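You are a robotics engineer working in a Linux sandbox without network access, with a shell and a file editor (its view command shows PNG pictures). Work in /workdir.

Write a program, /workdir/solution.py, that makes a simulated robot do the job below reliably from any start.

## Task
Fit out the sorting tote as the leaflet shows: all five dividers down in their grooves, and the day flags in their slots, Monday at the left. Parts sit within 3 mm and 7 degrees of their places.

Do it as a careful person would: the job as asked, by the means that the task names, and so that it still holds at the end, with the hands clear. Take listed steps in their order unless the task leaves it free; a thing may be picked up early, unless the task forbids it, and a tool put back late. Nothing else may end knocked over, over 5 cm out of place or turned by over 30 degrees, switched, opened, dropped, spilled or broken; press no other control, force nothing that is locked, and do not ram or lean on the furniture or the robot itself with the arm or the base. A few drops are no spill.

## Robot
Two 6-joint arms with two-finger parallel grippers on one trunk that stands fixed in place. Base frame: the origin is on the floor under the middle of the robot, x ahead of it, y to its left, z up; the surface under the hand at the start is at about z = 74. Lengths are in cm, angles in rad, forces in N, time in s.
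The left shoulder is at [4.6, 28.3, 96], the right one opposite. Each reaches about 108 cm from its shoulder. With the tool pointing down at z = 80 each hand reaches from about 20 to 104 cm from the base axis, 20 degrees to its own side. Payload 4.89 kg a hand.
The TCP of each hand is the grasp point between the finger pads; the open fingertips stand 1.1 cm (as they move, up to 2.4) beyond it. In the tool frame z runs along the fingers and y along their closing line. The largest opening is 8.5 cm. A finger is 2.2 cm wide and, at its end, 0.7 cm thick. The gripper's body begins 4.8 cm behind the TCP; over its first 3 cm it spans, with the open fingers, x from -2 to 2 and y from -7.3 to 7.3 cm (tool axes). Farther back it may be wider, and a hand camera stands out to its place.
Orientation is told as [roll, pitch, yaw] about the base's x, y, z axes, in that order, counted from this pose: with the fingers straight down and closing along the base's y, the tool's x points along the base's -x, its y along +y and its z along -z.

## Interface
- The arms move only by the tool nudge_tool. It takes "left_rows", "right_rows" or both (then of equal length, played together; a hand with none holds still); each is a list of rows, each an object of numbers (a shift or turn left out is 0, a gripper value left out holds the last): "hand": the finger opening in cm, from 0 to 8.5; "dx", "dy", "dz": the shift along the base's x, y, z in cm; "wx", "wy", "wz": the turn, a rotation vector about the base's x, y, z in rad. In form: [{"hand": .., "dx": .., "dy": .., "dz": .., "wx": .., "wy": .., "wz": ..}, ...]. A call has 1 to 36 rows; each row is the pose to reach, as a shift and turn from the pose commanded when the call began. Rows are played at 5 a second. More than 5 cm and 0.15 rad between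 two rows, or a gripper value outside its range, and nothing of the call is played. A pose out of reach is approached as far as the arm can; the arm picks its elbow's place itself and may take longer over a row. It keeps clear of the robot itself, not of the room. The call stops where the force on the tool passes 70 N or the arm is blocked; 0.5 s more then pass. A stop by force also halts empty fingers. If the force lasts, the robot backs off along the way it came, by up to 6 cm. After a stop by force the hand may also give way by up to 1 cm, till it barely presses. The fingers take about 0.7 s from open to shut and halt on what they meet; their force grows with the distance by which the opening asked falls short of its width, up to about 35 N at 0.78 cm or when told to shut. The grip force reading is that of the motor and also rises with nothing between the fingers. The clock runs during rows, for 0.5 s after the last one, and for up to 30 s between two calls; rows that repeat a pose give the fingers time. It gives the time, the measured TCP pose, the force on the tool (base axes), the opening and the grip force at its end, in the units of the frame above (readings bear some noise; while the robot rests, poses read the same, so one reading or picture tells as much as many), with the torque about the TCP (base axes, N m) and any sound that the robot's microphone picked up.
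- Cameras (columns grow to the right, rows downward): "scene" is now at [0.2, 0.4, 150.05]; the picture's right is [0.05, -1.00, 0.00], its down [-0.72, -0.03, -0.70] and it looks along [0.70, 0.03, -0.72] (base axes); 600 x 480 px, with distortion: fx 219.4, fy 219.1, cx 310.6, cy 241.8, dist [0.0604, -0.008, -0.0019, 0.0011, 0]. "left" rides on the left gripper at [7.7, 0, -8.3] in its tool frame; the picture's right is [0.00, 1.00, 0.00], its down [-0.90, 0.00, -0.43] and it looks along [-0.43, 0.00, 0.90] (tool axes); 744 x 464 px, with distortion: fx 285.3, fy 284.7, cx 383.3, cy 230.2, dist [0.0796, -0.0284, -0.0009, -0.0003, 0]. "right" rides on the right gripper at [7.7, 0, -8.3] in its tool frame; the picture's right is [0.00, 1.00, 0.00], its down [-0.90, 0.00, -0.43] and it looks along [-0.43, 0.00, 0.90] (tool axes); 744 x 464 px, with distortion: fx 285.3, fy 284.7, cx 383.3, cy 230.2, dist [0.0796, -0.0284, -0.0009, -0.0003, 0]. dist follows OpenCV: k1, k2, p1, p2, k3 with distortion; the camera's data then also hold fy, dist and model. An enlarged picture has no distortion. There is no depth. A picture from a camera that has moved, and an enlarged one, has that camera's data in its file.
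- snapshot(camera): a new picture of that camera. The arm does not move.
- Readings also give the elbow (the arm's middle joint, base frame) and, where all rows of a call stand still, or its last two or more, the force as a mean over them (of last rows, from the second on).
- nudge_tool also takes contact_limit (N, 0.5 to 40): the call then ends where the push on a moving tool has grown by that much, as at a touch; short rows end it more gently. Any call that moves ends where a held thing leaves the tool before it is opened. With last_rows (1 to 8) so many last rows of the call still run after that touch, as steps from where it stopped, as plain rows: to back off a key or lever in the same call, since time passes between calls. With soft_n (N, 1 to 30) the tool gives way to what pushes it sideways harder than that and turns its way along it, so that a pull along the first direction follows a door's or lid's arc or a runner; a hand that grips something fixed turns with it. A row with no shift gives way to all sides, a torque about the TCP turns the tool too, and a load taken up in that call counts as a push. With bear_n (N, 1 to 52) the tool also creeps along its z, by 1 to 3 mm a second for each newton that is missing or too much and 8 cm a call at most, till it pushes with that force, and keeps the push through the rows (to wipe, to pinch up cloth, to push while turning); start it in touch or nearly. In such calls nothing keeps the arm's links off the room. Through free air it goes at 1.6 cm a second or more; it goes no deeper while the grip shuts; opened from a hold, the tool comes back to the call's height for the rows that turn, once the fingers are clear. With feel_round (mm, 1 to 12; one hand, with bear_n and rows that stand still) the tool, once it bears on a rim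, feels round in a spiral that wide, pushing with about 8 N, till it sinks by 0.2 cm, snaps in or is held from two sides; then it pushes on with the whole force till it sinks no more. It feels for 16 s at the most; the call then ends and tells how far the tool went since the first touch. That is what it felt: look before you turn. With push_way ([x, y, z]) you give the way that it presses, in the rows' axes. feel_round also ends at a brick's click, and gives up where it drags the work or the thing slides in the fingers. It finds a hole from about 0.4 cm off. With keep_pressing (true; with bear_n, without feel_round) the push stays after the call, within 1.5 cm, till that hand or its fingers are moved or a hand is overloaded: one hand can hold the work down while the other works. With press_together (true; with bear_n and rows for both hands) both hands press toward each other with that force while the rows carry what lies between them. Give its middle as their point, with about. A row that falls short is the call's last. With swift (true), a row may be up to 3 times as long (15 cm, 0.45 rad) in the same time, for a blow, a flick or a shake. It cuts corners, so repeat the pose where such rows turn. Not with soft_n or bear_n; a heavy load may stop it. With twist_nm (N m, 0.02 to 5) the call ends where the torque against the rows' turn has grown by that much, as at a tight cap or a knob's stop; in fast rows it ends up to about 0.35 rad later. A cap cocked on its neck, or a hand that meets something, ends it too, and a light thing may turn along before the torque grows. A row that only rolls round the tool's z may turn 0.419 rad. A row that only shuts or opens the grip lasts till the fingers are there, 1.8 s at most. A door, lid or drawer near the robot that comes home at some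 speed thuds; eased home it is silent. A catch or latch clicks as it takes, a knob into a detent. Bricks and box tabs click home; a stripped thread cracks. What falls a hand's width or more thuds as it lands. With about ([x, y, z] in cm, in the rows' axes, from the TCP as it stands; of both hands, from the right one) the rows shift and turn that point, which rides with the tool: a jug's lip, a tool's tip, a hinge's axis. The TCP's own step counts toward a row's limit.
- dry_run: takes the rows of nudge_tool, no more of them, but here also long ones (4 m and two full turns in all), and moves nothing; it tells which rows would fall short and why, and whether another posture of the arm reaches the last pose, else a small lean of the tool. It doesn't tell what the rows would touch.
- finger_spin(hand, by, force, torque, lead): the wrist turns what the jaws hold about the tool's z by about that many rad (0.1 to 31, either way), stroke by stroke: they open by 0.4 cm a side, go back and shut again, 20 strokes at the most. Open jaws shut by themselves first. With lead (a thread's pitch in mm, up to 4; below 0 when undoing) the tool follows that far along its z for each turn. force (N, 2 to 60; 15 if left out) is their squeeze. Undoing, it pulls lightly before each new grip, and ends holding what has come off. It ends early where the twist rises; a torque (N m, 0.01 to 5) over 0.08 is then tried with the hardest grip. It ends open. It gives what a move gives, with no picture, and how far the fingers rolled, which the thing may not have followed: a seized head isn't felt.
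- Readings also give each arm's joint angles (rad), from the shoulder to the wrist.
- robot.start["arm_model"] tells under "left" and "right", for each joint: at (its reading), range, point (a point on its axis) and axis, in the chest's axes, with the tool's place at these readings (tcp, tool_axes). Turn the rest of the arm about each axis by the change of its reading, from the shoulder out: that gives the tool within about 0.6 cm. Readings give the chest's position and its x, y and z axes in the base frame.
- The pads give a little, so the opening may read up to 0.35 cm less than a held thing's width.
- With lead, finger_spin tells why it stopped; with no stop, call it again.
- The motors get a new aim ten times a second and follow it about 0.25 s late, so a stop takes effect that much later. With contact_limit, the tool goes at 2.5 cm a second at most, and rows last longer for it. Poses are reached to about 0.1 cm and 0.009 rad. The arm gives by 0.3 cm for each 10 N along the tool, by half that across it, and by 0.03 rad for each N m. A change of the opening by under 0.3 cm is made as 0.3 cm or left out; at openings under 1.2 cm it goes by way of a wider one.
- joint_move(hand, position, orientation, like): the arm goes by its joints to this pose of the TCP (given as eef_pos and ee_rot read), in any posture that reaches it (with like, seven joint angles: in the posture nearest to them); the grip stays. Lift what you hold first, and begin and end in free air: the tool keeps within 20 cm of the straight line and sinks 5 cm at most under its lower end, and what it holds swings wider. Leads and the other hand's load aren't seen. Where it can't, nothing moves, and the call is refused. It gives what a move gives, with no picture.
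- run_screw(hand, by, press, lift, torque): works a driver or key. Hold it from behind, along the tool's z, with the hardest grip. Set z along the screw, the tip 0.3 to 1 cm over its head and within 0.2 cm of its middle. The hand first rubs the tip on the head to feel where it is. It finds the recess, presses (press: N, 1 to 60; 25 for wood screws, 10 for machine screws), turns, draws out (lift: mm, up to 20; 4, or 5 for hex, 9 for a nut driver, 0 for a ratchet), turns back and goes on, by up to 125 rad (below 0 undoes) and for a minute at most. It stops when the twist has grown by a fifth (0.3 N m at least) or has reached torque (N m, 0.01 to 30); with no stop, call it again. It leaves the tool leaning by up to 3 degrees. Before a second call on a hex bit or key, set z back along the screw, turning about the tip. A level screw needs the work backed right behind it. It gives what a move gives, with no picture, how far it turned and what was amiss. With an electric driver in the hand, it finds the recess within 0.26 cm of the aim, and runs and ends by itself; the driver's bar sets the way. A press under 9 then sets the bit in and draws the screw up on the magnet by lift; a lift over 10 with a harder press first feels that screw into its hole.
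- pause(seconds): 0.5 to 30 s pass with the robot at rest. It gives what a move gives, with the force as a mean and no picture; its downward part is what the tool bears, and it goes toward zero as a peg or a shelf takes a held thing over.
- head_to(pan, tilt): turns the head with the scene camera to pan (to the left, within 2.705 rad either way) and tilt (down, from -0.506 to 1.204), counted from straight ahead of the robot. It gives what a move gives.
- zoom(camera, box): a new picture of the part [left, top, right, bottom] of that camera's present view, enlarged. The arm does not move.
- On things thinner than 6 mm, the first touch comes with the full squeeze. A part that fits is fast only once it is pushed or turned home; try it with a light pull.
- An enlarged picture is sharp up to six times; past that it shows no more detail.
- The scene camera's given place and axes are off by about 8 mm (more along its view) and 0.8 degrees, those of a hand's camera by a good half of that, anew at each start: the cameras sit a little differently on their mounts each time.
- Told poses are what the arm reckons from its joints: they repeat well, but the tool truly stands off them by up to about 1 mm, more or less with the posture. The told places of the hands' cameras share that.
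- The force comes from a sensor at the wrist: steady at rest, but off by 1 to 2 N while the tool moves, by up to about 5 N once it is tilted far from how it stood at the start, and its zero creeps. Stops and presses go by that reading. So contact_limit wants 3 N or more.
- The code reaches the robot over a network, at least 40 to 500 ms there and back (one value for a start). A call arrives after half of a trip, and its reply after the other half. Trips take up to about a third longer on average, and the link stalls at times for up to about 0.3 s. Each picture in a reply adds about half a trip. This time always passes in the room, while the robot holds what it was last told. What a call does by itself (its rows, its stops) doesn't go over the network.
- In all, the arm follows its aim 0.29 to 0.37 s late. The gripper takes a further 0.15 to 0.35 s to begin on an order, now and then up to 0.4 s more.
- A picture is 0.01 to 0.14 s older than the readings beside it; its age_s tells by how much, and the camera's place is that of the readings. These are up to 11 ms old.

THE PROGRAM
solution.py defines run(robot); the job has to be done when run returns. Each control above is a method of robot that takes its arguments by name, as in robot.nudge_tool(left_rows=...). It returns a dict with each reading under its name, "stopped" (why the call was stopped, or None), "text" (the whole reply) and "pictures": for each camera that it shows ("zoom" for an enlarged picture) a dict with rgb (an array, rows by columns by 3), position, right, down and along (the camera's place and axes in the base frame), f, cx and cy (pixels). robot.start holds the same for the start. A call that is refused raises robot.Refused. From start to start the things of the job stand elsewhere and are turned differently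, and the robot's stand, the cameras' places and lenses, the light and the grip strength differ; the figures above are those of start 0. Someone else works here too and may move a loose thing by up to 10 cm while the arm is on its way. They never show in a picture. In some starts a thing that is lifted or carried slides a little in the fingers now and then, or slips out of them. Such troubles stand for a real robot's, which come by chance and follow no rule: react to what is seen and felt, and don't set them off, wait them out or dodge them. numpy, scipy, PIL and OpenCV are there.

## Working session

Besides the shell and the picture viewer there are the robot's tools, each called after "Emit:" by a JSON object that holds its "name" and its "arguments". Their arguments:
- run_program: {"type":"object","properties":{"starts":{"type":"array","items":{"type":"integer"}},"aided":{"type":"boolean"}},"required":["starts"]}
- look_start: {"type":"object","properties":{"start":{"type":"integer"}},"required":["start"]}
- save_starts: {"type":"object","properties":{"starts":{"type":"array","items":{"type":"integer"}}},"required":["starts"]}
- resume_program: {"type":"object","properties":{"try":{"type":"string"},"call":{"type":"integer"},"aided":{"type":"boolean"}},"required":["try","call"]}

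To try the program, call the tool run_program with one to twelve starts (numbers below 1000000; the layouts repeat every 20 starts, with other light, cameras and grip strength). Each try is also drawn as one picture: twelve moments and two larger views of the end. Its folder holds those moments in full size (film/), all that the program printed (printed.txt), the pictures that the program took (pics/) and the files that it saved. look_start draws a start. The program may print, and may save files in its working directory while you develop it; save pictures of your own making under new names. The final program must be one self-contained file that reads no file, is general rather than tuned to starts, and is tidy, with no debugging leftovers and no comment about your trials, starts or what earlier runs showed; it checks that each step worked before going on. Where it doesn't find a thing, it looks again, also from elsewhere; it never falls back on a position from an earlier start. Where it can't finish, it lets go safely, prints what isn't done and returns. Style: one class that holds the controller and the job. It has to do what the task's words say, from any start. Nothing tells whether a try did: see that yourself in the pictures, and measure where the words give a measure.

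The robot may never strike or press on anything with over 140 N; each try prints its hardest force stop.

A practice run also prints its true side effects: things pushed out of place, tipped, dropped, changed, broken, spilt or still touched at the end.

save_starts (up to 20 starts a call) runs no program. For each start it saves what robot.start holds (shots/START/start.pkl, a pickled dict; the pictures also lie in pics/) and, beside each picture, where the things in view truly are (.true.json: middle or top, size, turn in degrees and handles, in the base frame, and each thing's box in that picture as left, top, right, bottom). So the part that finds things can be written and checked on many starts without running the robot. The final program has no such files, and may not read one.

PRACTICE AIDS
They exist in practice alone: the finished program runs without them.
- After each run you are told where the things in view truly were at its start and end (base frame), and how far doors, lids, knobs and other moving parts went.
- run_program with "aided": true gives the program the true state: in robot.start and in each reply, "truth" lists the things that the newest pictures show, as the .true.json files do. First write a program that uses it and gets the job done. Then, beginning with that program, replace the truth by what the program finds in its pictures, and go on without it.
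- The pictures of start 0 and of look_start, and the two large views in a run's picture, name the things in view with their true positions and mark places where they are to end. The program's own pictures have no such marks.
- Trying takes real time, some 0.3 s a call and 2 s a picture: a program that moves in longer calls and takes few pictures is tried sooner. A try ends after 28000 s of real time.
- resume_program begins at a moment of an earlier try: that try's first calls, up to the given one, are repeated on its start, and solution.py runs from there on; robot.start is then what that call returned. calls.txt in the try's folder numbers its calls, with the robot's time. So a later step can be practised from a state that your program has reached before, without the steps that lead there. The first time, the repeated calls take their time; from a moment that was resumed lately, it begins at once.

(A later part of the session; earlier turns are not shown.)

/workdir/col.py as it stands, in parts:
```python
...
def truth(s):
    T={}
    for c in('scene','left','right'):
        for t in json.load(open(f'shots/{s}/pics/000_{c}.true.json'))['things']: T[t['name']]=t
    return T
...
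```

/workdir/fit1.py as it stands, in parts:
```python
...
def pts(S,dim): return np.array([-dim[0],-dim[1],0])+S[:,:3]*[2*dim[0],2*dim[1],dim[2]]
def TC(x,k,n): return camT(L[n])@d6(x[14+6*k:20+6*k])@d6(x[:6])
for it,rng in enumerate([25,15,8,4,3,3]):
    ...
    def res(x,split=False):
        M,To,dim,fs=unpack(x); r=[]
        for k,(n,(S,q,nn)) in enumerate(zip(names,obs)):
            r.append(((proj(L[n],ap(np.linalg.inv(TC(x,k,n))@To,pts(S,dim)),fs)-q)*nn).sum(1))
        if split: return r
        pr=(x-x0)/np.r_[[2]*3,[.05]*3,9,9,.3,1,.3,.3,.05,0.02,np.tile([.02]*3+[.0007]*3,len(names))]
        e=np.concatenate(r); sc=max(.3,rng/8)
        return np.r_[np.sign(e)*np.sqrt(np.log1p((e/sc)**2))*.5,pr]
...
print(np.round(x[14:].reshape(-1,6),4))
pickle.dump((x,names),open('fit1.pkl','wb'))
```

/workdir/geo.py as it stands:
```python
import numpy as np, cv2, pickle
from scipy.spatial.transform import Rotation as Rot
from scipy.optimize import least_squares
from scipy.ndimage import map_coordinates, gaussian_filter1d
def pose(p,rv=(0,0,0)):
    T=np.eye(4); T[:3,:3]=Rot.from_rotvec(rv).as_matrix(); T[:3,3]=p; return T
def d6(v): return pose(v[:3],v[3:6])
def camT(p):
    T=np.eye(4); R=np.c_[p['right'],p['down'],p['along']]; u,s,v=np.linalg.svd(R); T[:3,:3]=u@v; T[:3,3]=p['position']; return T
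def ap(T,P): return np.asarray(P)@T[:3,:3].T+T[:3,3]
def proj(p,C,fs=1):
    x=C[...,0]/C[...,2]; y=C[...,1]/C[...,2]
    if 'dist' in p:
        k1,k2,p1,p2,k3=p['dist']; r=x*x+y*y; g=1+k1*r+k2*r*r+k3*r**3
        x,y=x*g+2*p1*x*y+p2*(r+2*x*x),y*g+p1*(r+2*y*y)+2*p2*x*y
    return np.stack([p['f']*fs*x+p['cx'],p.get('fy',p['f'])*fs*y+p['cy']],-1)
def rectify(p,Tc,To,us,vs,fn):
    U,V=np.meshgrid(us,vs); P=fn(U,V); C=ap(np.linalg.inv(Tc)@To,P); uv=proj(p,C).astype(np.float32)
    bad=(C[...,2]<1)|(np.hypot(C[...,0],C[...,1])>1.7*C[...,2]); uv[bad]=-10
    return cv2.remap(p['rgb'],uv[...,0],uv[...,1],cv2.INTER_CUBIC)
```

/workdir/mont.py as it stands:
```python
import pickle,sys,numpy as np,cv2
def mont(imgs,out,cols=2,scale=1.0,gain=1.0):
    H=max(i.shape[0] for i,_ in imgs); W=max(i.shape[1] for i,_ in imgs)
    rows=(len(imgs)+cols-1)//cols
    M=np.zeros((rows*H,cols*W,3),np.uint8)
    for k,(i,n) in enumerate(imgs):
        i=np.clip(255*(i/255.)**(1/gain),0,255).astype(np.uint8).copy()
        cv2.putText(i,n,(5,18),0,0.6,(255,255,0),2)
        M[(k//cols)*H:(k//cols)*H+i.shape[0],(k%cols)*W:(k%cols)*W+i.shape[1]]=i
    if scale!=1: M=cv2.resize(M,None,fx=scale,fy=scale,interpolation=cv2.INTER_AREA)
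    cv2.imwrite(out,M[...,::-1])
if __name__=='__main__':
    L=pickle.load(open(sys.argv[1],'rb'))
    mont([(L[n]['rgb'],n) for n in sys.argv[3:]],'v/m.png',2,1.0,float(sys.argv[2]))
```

View /workdir/v/m.jpg

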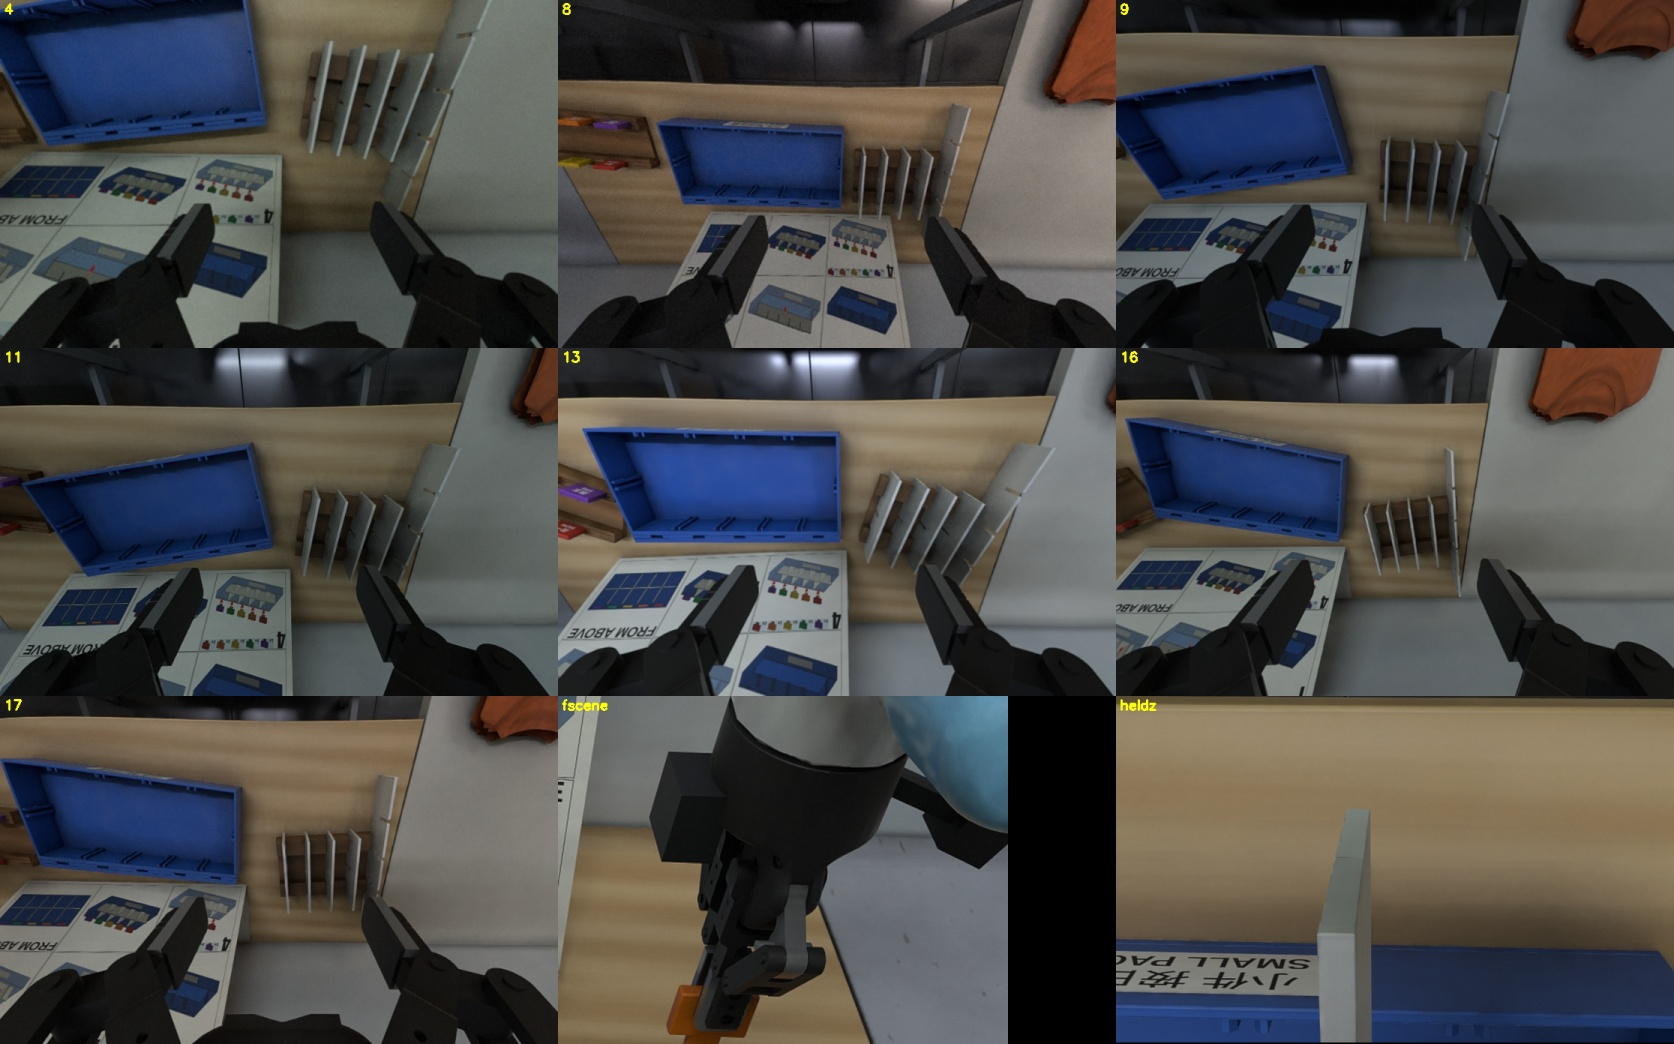

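```bash
cd /workdir; df -h . | tail -1; python3 - <<'E'
from geo import *
for s in range(20):
    d=pickle.load(open(f'shots/{s}/start.pkl','rb')); o=[]
    for h in('left','right'):
        H=np.eye(4); H[:3,:3]=Rot.from_euler('xyz',d[h+'_ee_rot']).as_matrix(); H[:3,3]=d[h+'_eef_pos']
        C=np.linalg.inv(H)@camT(d['pictures'][h]); p=d['pictures'][h]
        o.append((np.round(C[:3,3],1).tolist(),round(float(np.degrees(np.arcsin(C[0,2]))),1),p['f'],p['cx'],p['cy']))
    print(s,o[0],o[1][:2],d['pictures']['scene']['rgb'].shape)
E
cat > head.py <<'E'
"""Fits out the sorting tote: the long divider, the four short ones, then the day flags."""
import itertools

import cv2
import numpy as np
from numpy.linalg import inv, norm
from scipy.ndimage import gaussian_filter1d
from scipy.spatial.transform import Rotation

# Lengths are in cm. A hand's frame has its fingers along -z, closing along y, and its camera
# toward -x. A part's frame has x along it, y through it and its origin in the middle of its foot.
# The tote's frame has x toward the flag rail, y to the left and its origin under its middle.
TABLE = 74.0
RIM, FLOOR, BAY = 5.0, 0.4, 6.19
GROOVE_X, SLOT_X, FLAG_FOOT = -0.8, 7.2, 3.6
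FINGERTIP = 2.4
BOXES = {
    "tote": [(-8.2, -7.8, -15.875, 15.875, 0, RIM), (6.2, 8.2, -15.875, 15.875, 0, RIM),
             (-7.8, 6.2, -15.875, -15.475, 0, RIM), (-7.8, 6.2, 15.475, 15.875, 0, RIM),
             (-7.8, 6.2, -15.475, 15.475, 0, FLOOR)],
    "long": [(-15.44, 15.44, -0.2, 0.2, 0, 3)] + [
        (max(k * BAY - 2.86, -15.44) - (k == -2) * 0.2, min(k * BAY + 2.86, 15.44) + (k == 2) * 0.2,
         -0.2, 0.2, 3, 6) for k in range(-2, 3)],
    "short": [(-6.965, 6.965, -0.2, 0.2, 3, 6), (-6.965, -0.235, -0.2, 0.2, 0, 3),
              (0.235, 6.965, -0.2, 0.2, 0, 3)],
    "flag": [(-1.9, 1.9, -0.4, 0.4, 1.4, 4.2), (-0.8, 0.8, -0.2, 0.2, 0, 1.4)],
}
HEIGHT = {"long": 6.0, "short": 6.0, "flag": 4.2}
DAYS = ("red", "orange", "yellow", "green", "purple")
HUE = {"blue": (220, 22), "red": (357, 14), "orange": (25, 12), "yellow": (52, 12),
       "green": (140, 35), "purple": (270, 22)}
WOOD_TINT = np.exp([0.11, 0.0, -0.15])


def frame(position=(0, 0, 0), turn=(0, 0, 0)):
    """A 4 x 4 pose from a position and a rotation vector."""
    pose = np.eye(4)
    pose[:3, :3] = Rotation.from_rotvec(turn).as_matrix()
    pose[:3, 3] = position
    return pose


def upright(x, y, z, yaw=0.0):
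    return frame((x, y, z), (0, 0, yaw))


def turn_of(pose):
    return Rotation.from_matrix(pose[:3, :3]).as_rotvec()


def yaw_of(pose):
    return np.arctan2(pose[1, 0], pose[0, 0])


def apply(pose, points):
    return np.asarray(points, float) @ pose[:3, :3].T + pose[:3, 3]


def ramp(value, low, high):
    return np.clip((value - low) / (high - low), 0, 1)


def project(view, points):
    """Pixels of points given in the camera's frame; far outside for what it cannot see."""
    depth = np.maximum(points[..., 2], 1e-3)
    x, y = points[..., 0] / depth, points[..., 1] / depth
    r2 = x * x + y * y
    k1, k2, p1, p2, k3 = view.get("dist", np.zeros(5))
    gain = 1 + r2 * (k1 + r2 * (k2 + r2 * k3))
    u = view["f"] * (x * gain + 2 * p1 * x * y + p2 * (r2 + 2 * x * x)) + view["cx"]
    v = view.get("fy", view["f"]) * (y * gain + p1 * (r2 + 2 * y * y) + 2 * p2 * x * y) + view["cy"]
    return np.where((r2 < 2.8)[..., None], np.stack([u, v], -1), -1e4)


def sample(image, pixels, method=cv2.INTER_LINEAR):
    pixels = pixels.astype(np.float32)
    return cv2.remap(image, pixels[..., 0], pixels[..., 1], method, borderMode=cv2.BORDER_REPLICATE)


def in_picture(view, pixels, margin=0):
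    rows, columns = view["rgb"].shape[:2]
    return ((pixels >= margin) & (pixels <= np.array([columns, rows]) - 1 - margin)).all(-1)


def ray_hits(boxes, eye, points, beyond):
    """Which rays from the eye meet a box before `beyond` times the way to their point."""
    boxes = np.asarray(boxes, float)
    way = (points - eye)[:, None]
    way = np.where(abs(way) < 1e-9, 1e-9, way)
    low, high = (boxes[:, ::2] - eye) / way, (boxes[:, 1::2] - eye) / way
    enter, leave = np.minimum(low, high).max(-1), np.maximum(low, high).min(-1)
    return ((enter < leave) & (leave > 0) & (enter < beyond)).any(1)


def convex_edges(boxes, step):
    """Points on the outer edges of a set of boxes, each with the normals of its two faces."""
    boxes, axes, found = np.asarray(boxes, float), np.eye(3), []
    for box, along, (first, second) in itertools.product(
            boxes, range(3), itertools.product((0, 1), repeat=2)):
        i, j = (along + 1) % 3, (along + 2) % 3
        length = box[2 * along + 1] - box[2 * along]
        count = max(int(length / step), 3)
        points = axes[i] * box[2 * i + first] + axes[j] * box[2 * j + second] + np.outer(
            box[2 * along] + length * (np.arange(count) + 0.5) / count, axes[along])
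        one, two = axes[i] * (2 * first - 1), axes[j] * (2 * second - 1)
        for offset in (one - two, two - one, one + two):
            probe = (points + 0.01 * offset)[:, None]
            points = points[~((probe > boxes[:, ::2]) & (probe < boxes[:, 1::2])).all(-1).any(1)]
        found += [(point, one, two) for point in points]
    return np.array(found).transpose(1, 0, 2)


def finger_boxes(gap):
    """Generous boxes round the fingers and the body of a hand, in its frame."""
    inner = gap / 2
    tip = -1.2 - 1.3 * np.sqrt(max(1 - (gap / 8.6) ** 2, 0))
    half = [(-1.35, 1.35, inner - 0.02, inner + 1.6, tip - 0.2, tip + 4),
            (-1.8, 1.8, inner + 0.05, inner + 3.0, tip + 3.6, tip + 6),
            (-2.2, 2.2, 0.3, 7.5, tip + 5.2, 8)]
    return half + [(a, b, -d, -c, e, f) for a, b, c, d, e, f in half] + [(-4, 4, -4, 4, 4.6, 30)]


def likeness(rgb, colour):
    """From 0 to 1: how well white-balanced pixels, with the table's level at 1, show a colour."""
    rgb = np.maximum(rgb, 0).astype(np.float32) + np.float32(0.02)
    if colour == "grey":
        tint = np.hypot(np.log(rgb[..., 0] / rgb[..., 1]), np.log(rgb[..., 2] / rgb[..., 1]))
        return ramp(tint, 0.2, 0.05) * ramp(rgb[..., 1], 0.25, 0.5)
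    hue, saturation, value = np.moveaxis(cv2.cvtColor(rgb, cv2.COLOR_RGB2HSV), -1, 0)
    middle, width = HUE[colour]
    match = ramp(abs((hue - middle + 180) % 360 - 180), 1.3 * width, 0.6 * width)
    if colour == "blue":
        return match * ramp(saturation, 0.15, 0.45) * ramp(value, 0.1, 0.22)
    if colour == "orange":
        return match * ramp(saturation, 0.45, 0.68) * ramp(value, 0.45, 0.8)
    return match * ramp(saturation, 0.35, 0.6) * ramp(value, 0.15, 0.35)


EDGES = {kind: convex_edges(boxes, {"tote": 0.4, "flag": 0.1}.get(kind, 0.15))
         for kind, boxes in BOXES.items()}

E
cat > t_like.py <<'E'
from head import *
import pickle
from mont import mont
def bal(rgb):
    f=cv2.blur(rgb,(5,5))[::4,::4].reshape(-1,3).astype(np.float32)+1
    a,b=np.log(f[:,0]/f[:,1]),np.log(f[:,2]/f[:,1]); m=(a-b>0.2)&(a-b<.6)&(a>-.02)&(a<.3)&(f[:,1]>70)
    w=np.median(f[m],0); return rgb.astype(np.float32)/(w/WOOD_TINT).astype(np.float32)
ims=[]
for s,c in((1,'right'),(6,'right'),(9,'right'),(10,'left'),(17,'left'),(13,'left')):
    rgb=pickle.load(open(f'shots/{s}/start.pkl','rb'))['pictures'][c]['rgb']; b=cv2.GaussianBlur(bal(rgb),(0,0),.8); o=np.zeros(b.shape)
    for k,v in dict(grey=(150,150,150),blue=(0,0,255),red=(255,0,0),orange=(255,128,0),yellow=(255,255,0),green=(0,255,0),purple=(200,0,255)).items(): o+=likeness(b,k)[...,None]*v
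    ims.append((np.clip(o,0,255).astype(np.uint8),str(s)))
mont(ims,'v/m.jpg',3,.7)
E
python3 t_like.py
```

```text
/dev/vda        252G  1.5G   80G   2% /
0 ([-7.6, -0.1, 8.3], 25.4, 285.3, 383.3, 230.2) ([-7.6, -0.0, 8.3], 25.5) (480, 600, 3)
1 ([-7.7, 0.1, 8.4], 25.5, 285.3, 383.3, 230.2) ([-7.7, 0.1, 8.3], 25.4) (480, 600, 3)
2 ([-7.7, 0.1, 8.4], 25.6, 285.3, 383.3, 230.2) ([-7.7, 0.1, 8.3], 25.6) (480, 600, 3)
3 ([-7.8, 0.0, 8.3], 25.4, 285.3, 383.3, 230.2) ([-7.8, -0.0, 8.3], 25.4) (480, 600, 3)
4 ([-7.7, 0.1, 8.4], 25.5, 285.3, 383.3, 230.2) ([-7.7, 0.1, 8.3], 25.5) (480, 600, 3)
5 ([-7.7, -0.0, 8.4], 25.4, 285.3, 383.3, 230.2) ([-7.8, -0.1, 8.2], 25.5) (480, 600, 3)
6 ([-7.7, -0.0, 8.4], 25.5, 285.3, 383.3, 230.2) ([-7.7, -0.1, 8.3], 25.5) (480, 600, 3)
7 ([-7.6, -0.0, 8.4], 25.5, 285.3, 383.3, 230.2) ([-7.6, 0.1, 8.3], 25.5) (480, 600, 3)
8 ([-7.8, 0.0, 8.4], 25.6, 285.3, 383.3, 230.2) ([-7.7, -0.1, 8.3], 25.6) (480, 600, 3)
9 ([-7.7, -0.1, 8.3], 25.6, 285.3, 383.3, 230.2) ([-7.6, -0.1, 8.3], 25.6) (480, 600, 3)
10 ([-7.7, -0.1, 8.4], 25.5, 285.3, 383.3, 230.2) ([-7.6, -0.1, 8.3], 25.6) (480, 600, 3)
11 ([-7.8, 0.0, 8.4], 25.5, 285.3, 383.3, 230.2) ([-7.8, -0.0, 8.3], 25.5) (480, 600, 3)
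12 ([-7.6, 0.1, 8.3], 25.5, 285.3, 383.3, 230.2) ([-7.7, 0.1, 8.3], 25.4) (480, 600, 3)
13 ([-7.6, -0.1, 8.3], 25.5, 285.3, 383.3, 230.2) ([-7.6, -0.1, 8.3], 25.5) (480, 600, 3)
14 ([-7.8, 0.1, 8.4], 25.5, 285.3, 383.3, 230.2) ([-7.8, -0.0, 8.3], 25.5) (480, 600, 3)
15 ([-7.6, -0.0, 8.4], 25.5, 285.3, 383.3, 230.2) ([-7.6, 0.0, 8.3], 25.5) (480, 600, 3)
16 ([-7.7, 0.1, 8.4], 25.4, 285.3, 383.3, 230.2) ([-7.8, 0.0, 8.2], 25.5) (480, 600, 3)
17 ([-7.7, 0.1, 8.4], 25.5, 285.3, 383.3, 230.2) ([-7.7, 0.0, 8.3], 25.5) (480, 600, 3)
18 ([-7.7, 0.1, 8.4], 25.5, 285.3, 383.3, 230.2) ([-7.8, 0.1, 8.3], 25.5) (480, 600, 3)
19 ([-7.8, -0.0, 8.4], 25.5, 285.3, 383.3, 230.2) ([-7.7, -0.1, 8.3], 25.6) (480, 600, 3)
```

View /workdir/v/m.jpg

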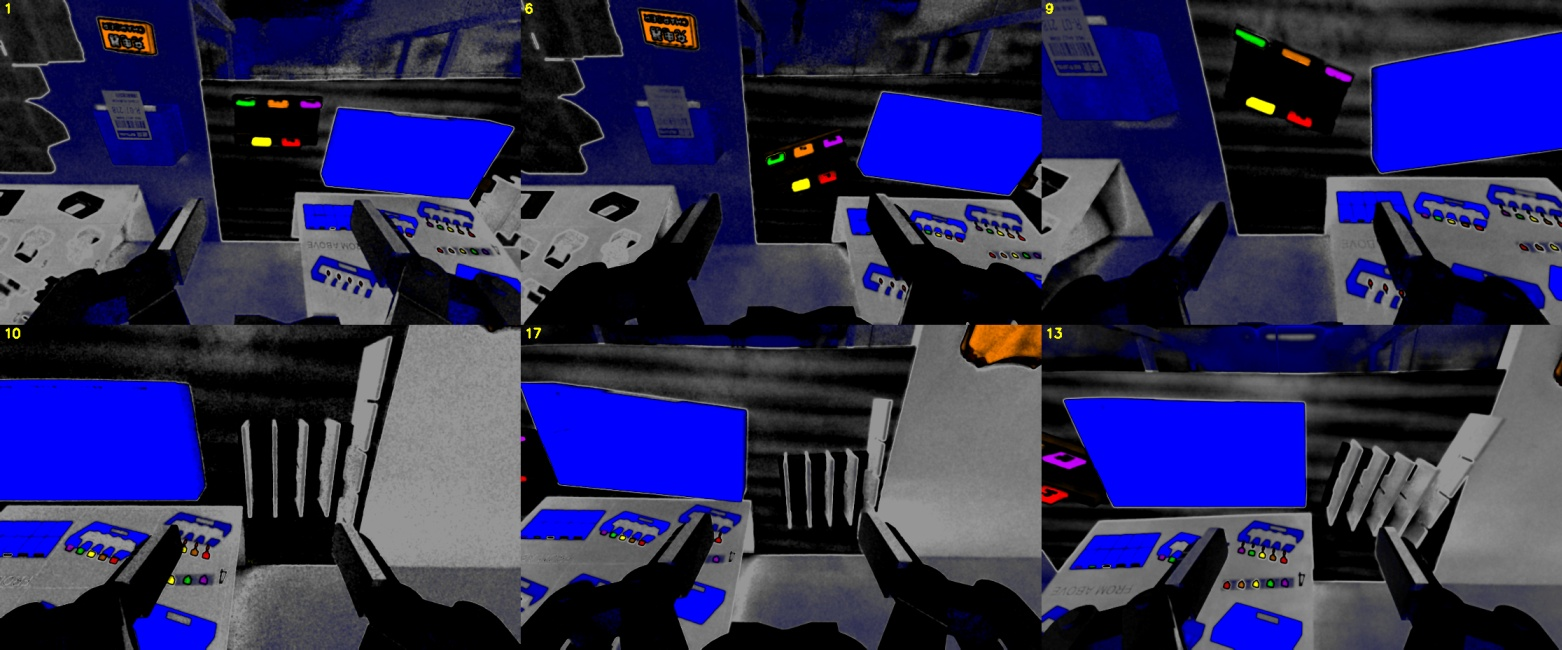

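```bash
cd /workdir; python3 - <<'E'
from geo import *
L=pickle.load(open('runs/003_start0/log.pkl','rb'))
for n,p in L.items():
    h=p['cam']
    if h=='scene' or n.endswith('z'): continue
    d=p['read']; H=np.eye(4); H[:3,:3]=Rot.from_euler('xyz',d[h+'_ee_rot']).as_matrix(); H[:3,3]=d[h+'_eef_pos']
    C=np.linalg.inv(H)@camT(p); print(n,h,np.round(C[:3,3],3),np.round(Rot.from_matrix(C[:3,:3]).as_rotvec(),4))
E
grep -E "^(left|right) \[" runs/003_start0/printed.txt | cut -c1-150 | head -16
```

```text
T0 left [-7.64 -0.03  8.33] [1.9732 1.9753 0.446 ]
T1 left [-7.633 -0.053  8.35 ] [1.9753 1.9742 0.4485]
T2 left [-7.643 -0.043  8.342] [1.9758 1.9754 0.4461]
T3 left [-7.692 -0.096  8.37 ] [1.974  1.9749 0.4478]
T4 left [-7.73  -0.033  8.36 ] [1.9749 1.9746 0.4478]
T5 left [-7.75  -0.039  8.31 ] [1.9737 1.9757 0.4481]
T6 left [-7.593 -0.011  8.34 ] [1.9742 1.9761 0.4443]
T7 left [-7.615  0.042  8.323] [1.9731 1.9759 0.4463]
T8 left [-7.65   0.036  8.34 ] [1.9744 1.9762 0.4471]
slot left [-7.61   0.027  8.34 ] [1.974  1.9763 0.4481]
rib left [-7.62   0.033  8.36 ] [1.9733 1.9762 0.4461]
rib2 left [-7.66  -0.033  8.33 ] [1.9737 1.975  0.4466]
rib3 left [-7.633 -0.057  8.294] [1.9748 1.9747 0.4478]
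pre left [-7.632 -0.064  8.342] [1.9745 1.9755 0.4466]
at left [-7.636 -0.045  8.322] [1.9741 1.9752 0.4471]
shut left [-7.626 -0.043  8.332] [1.9741 1.9753 0.4469]
lifted left [-7.645 -0.047  8.352] [1.9747 1.9757 0.4467]
held left [-7.68  -0.043  8.35 ] [1.9754 1.9753 0.4465]
side0 right [-7.693 -0.087  8.305] [1.9765 1.9761 0.4468]
side1 right [-7.745 -0.08   8.289] [1.976  1.975  0.4478]
fpre right [-7.732 -0.053  8.267] [1.9732 1.9755 0.4482]
fat right [-7.714 -0.034  8.265] [1.9747 1.9755 0.4473]
fshut right [-7.714 -0.034  8.265] [1.9747 1.9756 0.4474]
flift right [-7.712 -0.064  8.305] [1.9744 1.9752 0.4473]
fheld right [-7.725 -0.051  8.293] [1.9733 1.9757 0.4484]
right [ 55. -40. 100.] (0, 0, 0) -> [55.0, -40.0, 99.98] [0.0, 0.0, 0.0] [0.7, -0.2, 0.6] 8.51 0.0 None
left [68. -2. 96.] (0, 0, 0) -> [67.95, -2.04, 95.99] [0.0, 0.0, 0.0] [-0.2, 0.5, 0.4] 8.51 0.1 None
left [73. -2. 88.] (0, 0.25, 0) -> [73.02, -1.99, 87.97] [-0.004, 0.252, 0.0] [-0.2, -0.5, 0.8] 8.51 0.0 None
left [66. -2. 90.] (0, -0.3, 0) -> [66.04, -1.97, 89.98] [0.002, -0.297, 0.0] [0.4, 0.1, -0.2] 8.51 0.0 None
left [70. -1. 92.] (0, 0, 0.7) -> [69.99, -0.98, 91.95] [0.002, 0.0, 0.698] [-0.2, 0.3, -0.3] 8.51 0.2 None
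left [70. -2. 92.] (0, 0, 1.5707963267948966) -> [69.99, -2.03, 92.02] [0.002, 0.0, 1.576] [0.2, 0.7, 0.1] 8.51 0.1 None
left [70.  8. 88.] (0, 0, 1.5707963267948966) -> [70.0, 7.99, 88.03] [0.002, 0.0, 1.574] [-0.2, -0.3, 0.3] 8.51 0.3 None
left [70. -2. 92.] (0, 0, -0.7) -> [70.02, -1.97, 91.98] [0.002, -0.004, -0.698] [0.1, 0.5, 0.5] 8.51 0.0 None
left [70. -2. 92.] (0, 0, -1.5707963267948966) -> [70.02, -1.97, 92.0] [0.002, -0.003, -1.574] [0.0, 0.3, -0.1] 8.51 0.0 None
left [ 70. -10.  88.] (0, 0, -1.5707963267948966) -> [70.0, -10.02, 87.95] [-0.002, 0.0, -1.573] [-0.1, 0.4, 0.5] 8.51 0.1 None
left [72. -2. 86.] (0, 0, -1.5707963267948966) -> [72.03, -1.98, 85.96] [0.0, 0.0, -1.573] [-0.2, -0.2, 0.4] 8.51 0.0 None
left [77.  3. 84.] (0, 0, -1.5707963267948966) -> [77.01, 3.06, 83.95] [-0.002, 0.0, -1.573] [0.0, -0.3, 0.2] 8.51 0.1 None
left [70.  7. 84.] (0, 0, -1.5707963267948966) -> [70.06, 7.02, 83.96] [0.0, 0.0, -1.573] [0.5, 0.1, 0.0] 8.51 0.0 None
left [71.   1.5 83. ] (0, 0, 0) -> [71.0, 1.47, 83.0] [0.002, 0.0, 0.0] [0.1, 0.3, -0.1] 8.51 0.2 None
left [71.   1.5 83. ] (0, -0.6, 0) -> [71.03, 1.48, 82.96] [0.002, -0.595, -0.004] [-0.7, 0.3, -0.6] 8.51 0.1 None
left [66. 10. 95.] (0, 0, 0) -> [66.0, 9.99, 95.03] [-0.004, 0.002, -0.002] [-0.1, 0.0, 0.4] 8.51 0.2 None
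```

```bash
cd /workdir; sed -e 's/^def TC(x,k,n): return camT(L\[n\])@/def HN(p):\n    d=p["read"]; H=np.eye(4); H[:3,:3]=Rot.from_euler("xyz",d["left_ee_rot"]).as_matrix(); H[:3,3]=d["left_eef_pos"]; return H@pose([-7.7,0,8.3],[1.9745,1.9745,.447])\ndef TC(x,k,n): return HN(L[n])@/' -e 's/fit1.pkl/fit2.pkl/' -e 's/\[.02\]\*3+\[.0007\]\*3/[.03]*3+[.001]*3/' fit1.py > fit2.py; python3 fit2.py | tail -15
```

```text
3 [ 5.95500e-01  1.03600e-01  1.74900e-01  1.31000e-02  4.60000e-03
 -3.80000e-03  7.07136e+01 -1.77880e+00  7.40106e+01 -1.87000e-02
  8.20550e+00  1.58845e+01  5.00030e+00  1.00000e+00] [(104, 0.06), (213, 0.07), (97, 0.06), (126, 0.08), (184, 0.1), (126, 0.07), (161, 0.07), (181, 0.07), (128, 0.06), (110, 0.07), (111, 0.07), (111, 0.08)]
[[-0.0079 -0.0026 -0.0032  0.0002 -0.0002 -0.0001]
 [ 0.0081 -0.0042 -0.0115  0.0001  0.0002  0.0012]
 [ 0.0035 -0.0084  0.0005  0.0002 -0.0001  0.0008]
 [-0.0119  0.0198 -0.0161 -0.0003 -0.0002  0.    ]
 [ 0.0097  0.0014 -0.0002 -0.0009  0.0001  0.0008]
 [ 0.0038 -0.0082  0.0148 -0.0002  0.0005 -0.0004]
 [-0.0064  0.0001  0.0218  0.0002 -0.0007 -0.0004]
 [-0.0065 -0.0051  0.0118  0.0001  0.0002 -0.0007]
 [ 0.0012 -0.0051 -0.0072  0.0002  0.0002 -0.0003]
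 [ 0.0169  0.0124 -0.0254  0.0001  0.0003 -0.0008]
 [-0.0102 -0.0045  0.0034  0.0002  0.     -0.0005]
 [-0.0002  0.0044  0.0113  0.0001 -0.0002  0.0005]]
```

```bash
cd /workdir; cat > fitting.py <<'E'

def body(kind, colour, pose, give):
    """A thing to be fitted; `give` tells how far its pose may be off, along and about its axes."""
    return {"kind": kind, "colour": colour, "pose": pose, "give": np.array(give, float)}


def outline(view, camera, thing, others):
    """Points of a thing's outline that a camera should see, their pixels and outward directions."""
    points, one, two = EDGES[thing["kind"]]
    to_camera = inv(camera) @ thing["pose"]
    eye = inv(to_camera)[:3, 3]
    keep = (((eye - points) * one).sum(1) > 0) != (((eye - points) * two).sum(1) > 0)
    if thing["kind"] == "tote":
        keep &= points[:, 2] > 0.1
    points, along, out = points[keep], np.cross(one, two)[keep], (one + two)[keep]
    pixels = project(view, apply(to_camera, points))
    keep = in_picture(view, pixels, 4)
    keep &= ~ray_hits(BOXES[thing["kind"]], eye, points + 0.03 * out, np.inf)
    for pose, boxes in others:
        there = inv(pose) @ thing["pose"]
        keep &= ~ray_hits(boxes, apply(there, eye), apply(there, points), 1.0)
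    points, along, out, pixels = points[keep], along[keep], out[keep], pixels[keep]
    tangent = project(view, apply(to_camera, points + 0.02 * along)) - pixels
    normal = tangent[:, ::-1] * (1, -1) / (norm(tangent, axis=1, keepdims=True) + 1e-9)
    outward = project(view, apply(to_camera, points + 0.02 * out)) - pixels
    return points, pixels, normal * np.sign((normal * outward).sum(1, keepdims=True))


def find_edges(view, colour, pixels, normals, reach):
    """How far along each normal the colour ends, in pixels; NaN where it does not within reach."""
    span = np.ceil(reach.max()) + 5
    steps = np.arange(-span, span + 0.1, 0.5)
    lines = pixels[:, None] + steps[:, None] * normals[:, None]
    sideways = normals[:, None, ::-1] * (1, -1)
    profile = sum(sample(view["rgb"], lines + k * sideways, cv2.INTER_CUBIC) for k in (-1, 0, 1)) / 3
    slope = norm(gaussian_filter1d(profile, 1.8, axis=1, order=1), axis=2)
    like = likeness(gaussian_filter1d(profile, 1.2, axis=1), colour)
    fall = np.roll(like, 5, axis=1) - np.roll(like, -5, axis=1)
    before, after = np.roll(slope, 1, axis=1), np.roll(slope, -1, axis=1)
    allowed = (slope >= before) & (slope > after) & (fall > 0.25) & (slope > 0.008)
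    allowed &= (abs(steps) <= reach[:, None]) & in_picture(view, lines, 3)
    score = allowed * fall * np.sqrt(slope) * (1 - 0.5 * (steps / reach[:, None]) ** 2)
    best = (np.arange(len(pixels)), score.argmax(1))
    bend = before[best] - 2 * slope[best] + after[best] - 1e-9
    return np.where(score[best] > 0, steps[best[1]] + 0.25 * (before - after)[best] / bend, np.nan)


def fit_outlines(views, things, reach, others=(), calibrate=False):
    """Moves things, and the cameras as far as they may be off, till the outlines lie on the edges.

    Each thing gets its new "pose", the pose's "spread", the number of outline points "seen" on an
    edge and their "share" of those in view. Returns the correction of the cameras' common mount.
    """
    stations = sorted({view["station"] for view in views})
    give = np.concatenate(
        [thing["give"] for thing in things]
        + [next(view["give"] for view in views if view["station"] == name) for name in stations]
        + [np.array([1, 1, 1, 0.03, 0.03, 0.03]) * calibrate]) + 1e-6
    change = np.zeros(len(give))
    first = [thing["pose"] for thing in things]

    def moved(block):
        return frame(change[6 * block:6 * block + 3], change[6 * block + 3:6 * block + 6])

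    mount = len(things) + len(stations)
    for width in [*np.geomspace(reach, min(reach, 0.05), 6), 0.03]:
        slopes, misses, blur, search, owner = [np.zeros((0, len(give)))], [], [], [], []
        for view, (index, thing) in itertools.product(views, enumerate(things)):
            station = len(things) + stations.index(view["station"])
            camera = view["pose"] @ moved(station) @ moved(mount)
            hiding = [(t["pose"], BOXES[t["kind"]]) for t in things if t is not thing]
            points, pixels, normals = outline(view, camera, thing, [*hiding, *others, *view["hands"]])
            if len(points) == 0:
                continue
            to_camera = inv(camera) @ thing["pose"]
            local = apply(to_camera, points)
            scale = view["f"] / local[:, 2]
            window = np.clip(width * scale, 2.0, 90)
            pull = np.stack([((project(view, local + 1e-3 * axis) - pixels) * normals).sum(1) * 1e3
                             for axis in np.eye(3)], 1)
            slope = np.zeros((len(points), len(give)))
            own = pull @ to_camera[:3, :3]
            slope[:, 6 * index:6 * index + 6] = np.c_[own, np.cross(points, own)]
            for block in (station, mount):
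                slope[:, 6 * block:6 * block + 6] = -np.c_[pull, np.cross(local, pull)]
            slopes.append(slope)
            misses += list(find_edges(view, thing["colour"], pixels, normals, window))
            blur += list(np.hypot(0.4, 0.012 * scale))
            search += list(window)
            owner += [index] * len(points)
        misses, blur, search, owner = map(np.array, (misses, blur, search, owner))
        found = np.isfinite(misses)
        slopes, step = np.concatenate(slopes)[found], np.zeros(len(give))
        for tolerance in (0.5, 0.3, 0.2, 0.15, 0.15):
            rest = misses[found] - slopes @ step
            soft = np.maximum(tolerance * search[found], blur[found])
            weight = 1 / (1 + (rest / soft) ** 2) ** 2 / (1.5 * soft) ** 2
            hessian = slopes.T @ (weight[:, None] * slopes) + np.diag(give ** -2.0)
            step = np.linalg.solve(hessian, slopes.T @ (weight * misses[found]) - change / give ** 2)
        change += step
        for index, thing in enumerate(things):
            thing["pose"] = first[index] @ moved(index)
    good = np.zeros(len(misses), bool)
    good[found] = abs(misses[found] - slopes @ step) < 2.5 * blur[found]
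    spread = np.sqrt(np.diag(inv(hessian)))
    for index, thing in enumerate(things):
        thing["seen"] = int(good[owner == index].sum())
        thing["share"] = thing["seen"] / max((owner == index).sum(), 1)
        thing["spread"] = spread[6 * index:6 * index + 6]
    return moved(mount)

E
cat > ctl.py <<'E'

class ToteFitter:
    def __init__(self, robot):
        self.robot, self.state = robot, robot.start
        self.lens = {hand: inv(self.pose(hand)) @ self.told(robot.start["pictures"][hand])
                     for hand in ("left", "right")}
        self.white = {}
        self.placed = []
        self.shots = 0

    def pose(self, hand):
        turn = Rotation.from_euler("xyz", self.state[hand + "_ee_rot"]).as_rotvec()
        return frame(self.state[hand + "_eef_pos"], turn)

    def gap(self, hand):
        return self.state[hand + "_finger_gap"]

    @staticmethod
    def told(picture):
        axes = np.c_[picture["right"], picture["down"], picture["along"]]
        return frame(picture["position"], Rotation.from_matrix(axes).as_rotvec())

    def play(self, hand, rows, opening=None, **options):
        rows = [dict(zip(("dx", "dy", "dz", "wx", "wy", "wz"), map(float, row))) for row in rows]
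        if opening is not None:
            rows = [dict(row, hand=float(opening)) for row in rows]
        self.state = self.robot.nudge_tool(**{hand + "_rows": rows}, **options)
        return self.state["stopped"] is None

    def move(self, hand, goal, opening=None, speed=12.0, **options):
        start = self.pose(hand)
        way = np.r_[goal[:3, 3] - start[:3, 3], turn_of(goal @ inv(start))]
        count = int(max(norm(way[:3]) / (0.2 * speed), norm(way[3:]) / 0.095)) + 1
        shares = np.arange(count + 1) / count
        if "contact_limit" not in options:
            shares = shares * shares * (3 - 2 * shares)
        shares = np.r_[shares, 1]
        for first in range(0, count + 1, 36):
            if not self.play(hand, np.outer(shares[first + 1:first + 37] - shares[first], way), opening, **options):
                return False
        return True

    def settle(self, hand, goal):
        for _ in range(4):
            off = inv(goal) @ self.pose(hand)
            if norm(off[:2, 3]) < 0.025 and abs(off[2, 3]) < 0.08 and norm(turn_of(off)) < 0.003:
                break
            self.move(hand, goal)

    def grip(self, hand, opening):
        self.play(hand, np.zeros((1, 6)), opening)

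    def look(self, camera, points=None):
        if camera == "scene":
            pose = self.told(self.robot.start["pictures"]["scene"])
        else:
            pose = self.pose(camera) @ self.lens[camera]
        if points is None:
            picture = self.robot.snapshot(camera=camera)["pictures"][camera]
        else:
            whole = self.robot.start["pictures"][camera]
            size = np.array(whole["rgb"].shape[1::-1])
            pixels = np.clip(project(whole, apply(inv(pose), points)), 0, size)
            low, high = pixels.min(0), pixels.max(0)
            half = size * np.clip(((high - low + 16) / size).max(), 1 / 6, 1) / 2
            middle = np.clip((low + high) / 2, half, size - half)
            box = [int(round(v)) for v in (*(middle - half), *(middle + half))]
            picture = self.robot.zoom(camera=camera, box=box)["pictures"]["zoom"]
        view = dict(picture, pose=pose, camera=camera, station=(camera, self.state["clock"]),
                    hands=[(self.pose(h), finger_boxes(self.gap(h))) for h in self.lens])
        view["give"] = np.array([1, 1, 1, .03, .03, .03] if camera == "scene" else [.03] * 3 + [.001] * 3)
        view["rgb"] = picture["rgb"].astype(np.float32) / self.balance(camera, picture["rgb"])
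        return view

    def balance(self, camera, rgb):
        if camera not in self.white:
            rgb = cv2.blur(rgb, (5, 5))[::3, ::3].reshape(-1, 3) + 1.0
            red, blue = np.log(rgb[:, 0] / rgb[:, 1]), np.log(rgb[:, 2] / rgb[:, 1])
            wood = (red - blue > 0.2) & (red - blue < 0.6) & (red > -0.02) & (red < 0.3) & (rgb[:, 1] > 70)
            self.white[camera] = (np.median(rgb[wood], 0) / WOOD_TINT).astype(np.float32)
        return self.white[camera]

    def fit(self, views, things, reach, calibrate=False):
        others = [(self.tote @ place, BOXES[kind]) for kind, place in self.placed]
        return fit_outlines(views, things, reach, others, calibrate)

    def calibrate(self, hand):
        side = 1 if hand == "left" else -1
        views = []
        for x, y, z, yaw, pitch in ((-3, 0, 19, 0, 0), (-3, 3, 17, -1.4, 0), (-8, 0, 16, 0, -0.35), (-3, -3, 17, 1.4, 0)):
            self.move(hand, self.tote @ upright(x, y * side, z, yaw * side) @ frame(turn=(0, pitch, 0)))
            views.append(self.look(hand))
        tote = body("tote", "blue", self.tote, (3, 3, 0.08, 0, 0, 0.2))
        self.lens[hand] = self.lens[hand] @ self.fit(views, [tote], 2.0, calibrate=True)
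        self.tote = tote["pose"]

    def park(self, hand):
        side = 1 if hand == "left" else -1
        self.move(hand, upright(50, self.tote[1, 3] + 33 * side, 98))
E
cat > dev.py <<'E'

import pickle, zlib
np.set_printoptions(precision=3, suppress=True, linewidth=200)
def fmt(T): return f"[{T[0,3]:.3f} {T[1,3]:.3f} {T[2,3]:.3f} | "+" ".join(f"{a:.4f}" for a in Rotation.from_matrix(T[:3,:3]).as_euler('xyz'))+"]"
class Spy:
    def __init__(s, robot): s.r=robot; s.start=robot.start; s.n=0; s.np=0; s.truth={}; s.Refused=robot.Refused; s.note(robot.start)
    def note(s,o):
        t=o.get('truth')
        if t: s.last=t; s.truth.update({x['name']:x for x in t})
    def __getattr__(s,name):
        def f(**k):
            o=getattr(s.r,name)(**k); s.n+=1; s.note(o)
            if name in('snapshot','zoom'):
                for p in o['pictures'].values(): p['id']=s.np
                s.np+=1
            if name=='nudge_tool':
                h='left' if 'left_rows' in k else 'right'; r=k[h+'_rows']; l=r[-1]
                extra=[x for x in o['text'].split('\n') if not x.startswith(('clock','left','right','chest','head'))]
                print(f"  #{s.n} t{o['clock']} {h[0]} n{len(r)} d({l['dx']:.2f},{l['dy']:.2f},{l['dz']:.2f}) {l.get('hand','')} cl{k.get('contact_limit','')} -> {o[h+'_eef_pos']} {o[h+'_ee_rot']} F{o[h+'_force']} T{o[h+'_ft_torque']} gap{o[h+'_finger_gap']} {o['stopped'] or ''} {' / '.join(extra)[:200]}")
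            return o
        return f
FITS=[]
_fit=fit_outlines
def fit_outlines(views,things,reach,others=(),calibrate=False):
    before=[dict(t) for t in things]
    m=_fit(views,things,reach,others,calibrate)
    FITS.append(dict(views=[{k:v for k,v in w.items() if k!='rgb'} for w in views],before=before,after=[dict(t) for t in things],reach=reach,others=others,calibrate=calibrate,mount=m))
    for t in things: print(f" fit{len(FITS)-1} {[w['id'] for w in views]} {t['kind']} {t['colour']} {fmt(t['pose'])} seen {t['seen']} share {t['share']:.2f} sp {t['spread']}")
    if calibrate: print('  mount',fmt(m))
    return m
E
cat > exp.py <<'E'
class Exp(ToteFitter):
    def look(s,c,points=None):
        v=super().look(c,points); v['white']=s.white[c]; return v
    def tp(s,t,foot=True): 
        a=np.radians(t['yaw']); 
        return upright(t['centre'][0],t['centre'][1],t['foot_top_z'][0],a)
    def go(s):
        R=s.robot; T=R.truth
        s.tote=s.tp(T['sorting tote'])@upright(0,0,0,np.pi/2)
        shorts=sorted([s.tp(t) for t in R.start['truth'] if t['name']=='short divider'],key=lambda p:p[1,3])
        parts=[('long','grey',s.tp(T['long divider']),upright(GROOVE_X,0,FLOOR,-np.pi/2))]
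        parts+=[('short','grey',p,upright(GROOVE_X,(k-1.5)*BAY,FLOOR)) for k,p in enumerate(shorts)]
        parts+=[('flag',c,s.tp(T[c+' day flag'])@upright(0,0,0,np.pi),upright(SLOT_X,(2-k)*BAY,FLAG_FOOT,np.pi/2)) for k,c in enumerate(DAYS)]
        s.park('left'); s.calibrate('right'); s.park('right'); s.calibrate('left')
        for kind,col,p,place in parts:
            hand='right' if kind=='flag' else 'left'; other='left' if kind=='flag' else 'right'
            print('==',kind,col)
            if col=='red': s.park('left')
            hold={'long':upright(0,0,5.8),'short':upright(-2.1,0,5.8),'flag':upright(0,0,4.6)}[kind]
            s.move(hand,upright(0,0,7)@p@upright(0,0,hold[2,3])@upright(1.5 if kind!='flag' else 4,0,0),2.6)
            corners=np.array([[x,y,z] for b in BOXES[kind] for x in b[:2] for y in b[2:4] for z in b[4:]])
            v=s.look(hand); b=body(kind,col,p,(1,1,.05,.003,.003,.1)); s.fit([v],[b],.5); p=b['pose']
            s.move(hand,upright(0,0,4)@p@hold); s.settle(hand,upright(0,0,4)@p@hold)
            s.move(hand,p@hold,speed=2.5,contact_limit=6); s.settle(hand,p@hold)
            s.grip(hand,0)
            inh=inv(s.pose(hand))@p; inh=frame((inh[0,3],0,inh[2,3]),(0,turn_of(inh)[1],0)); print('inhand0',fmt(inh))
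            s.move(hand,upright(0,0,8.5)@s.pose(hand),speed=6)
            hover={'long':6.0,'short':6.8,'flag':3.0}[kind]
            s.move(hand,upright(0,0,hover+2)@s.tote@place@inv(inh))
            s.move(hand,upright(0,0,hover)@s.tote@place@inv(inh))
            if kind=='short':
                s.move(other,s.tote@place@upright(-1,-17,14,np.pi/2)@frame(turn=(0,-0.5,0)))
            H=s.pose(hand); P=apply(H@inh,corners)
            vs=[s.look(hand)]
            near=corners[corners[:,0]<0]
            vs.append(s.look(hand,np.r_[apply(H@inh,near),[H[:3,3]]]) if kind!='long' else s.look(hand,apply(H,[[-8,0,0],[0,0,0]])))
            tc=apply(s.tote,[[x,y,5] for x in(-8.2,8.2) for y in(-16,16)])
            vs.append(s.look(other) if kind=='short' else s.look('scene',np.r_[P,tc]))
            if kind=='short': vs[-1]['give']=np.array([.15]*3+[.003]*3)
            for sub in (vs[:2],vs):
                t=body('tote','blue',s.tote,(1,1,.03,0,0,.05)); b=body(kind,col,H@inh,(.3,.08,.3,.005,.05,.005)); s.fit(sub,[t,b],.5)
                print('inhand',fmt(inv(H)@b['pose']),'rel',fmt(inv(t['pose']@place)@b['pose']))
            s.tote=t['pose']; inh=inv(H)@b['pose']
            seat=s.tote@place@inv(inh); rim=RIM-place[2,3]
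            at=lambda z:upright(0,0,z)@seat
            s.move(hand,at(hover-.3)); s.settle(hand,at(hover-.3))
            if kind=='short': s.move(hand,at(rim+.25),speed=1.2,contact_limit=4)
            else: s.move(hand,at(rim+.25),speed=2)
            s.settle(hand,at(rim+.25))
            print('rel at rim',fmt(inv(s.tote@place)@s.pose(hand)@inh))
            ok=s.move(hand,at(rim-.7),speed=.5,contact_limit=4); print('ENTER',ok,fmt(inv(s.tote@place)@s.pose(hand)@inh))
            if not ok:
                s.look(hand); s.look('scene',np.r_[P,tc])
            ok=s.move(hand,at(-.6),speed=1.0,contact_limit=12); print('DOWN',ok,fmt(inv(s.tote@place)@s.pose(hand)@inh))
            s.play(hand,np.zeros((3,6)))
            s.grip(hand,2.2); s.move(hand,upright(0,0,9)@s.pose(hand))
            v=s.look(hand); t=body('tote','blue',s.tote,(1,1,.03,0,0,.05)); b=body(kind,col,s.tote@place,(.1,.1,.3,.01,.02,.01)); s.fit([v],[t,b],.4); s.tote=t['pose']
            print('seated',fmt(inv(s.tote@place)@b['pose']))
            s.placed.append((kind,place))
        s.park('right')
def run(robot):
    try: Exp(Spy(robot)).go()
    finally: pickle.dump(FITS,open('fits.pkl','wb'))
E
cat head.py fitting.py ctl.py dev.py exp.py > solution.py; python3 -c "import solution"
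```

```text
(no output)
```

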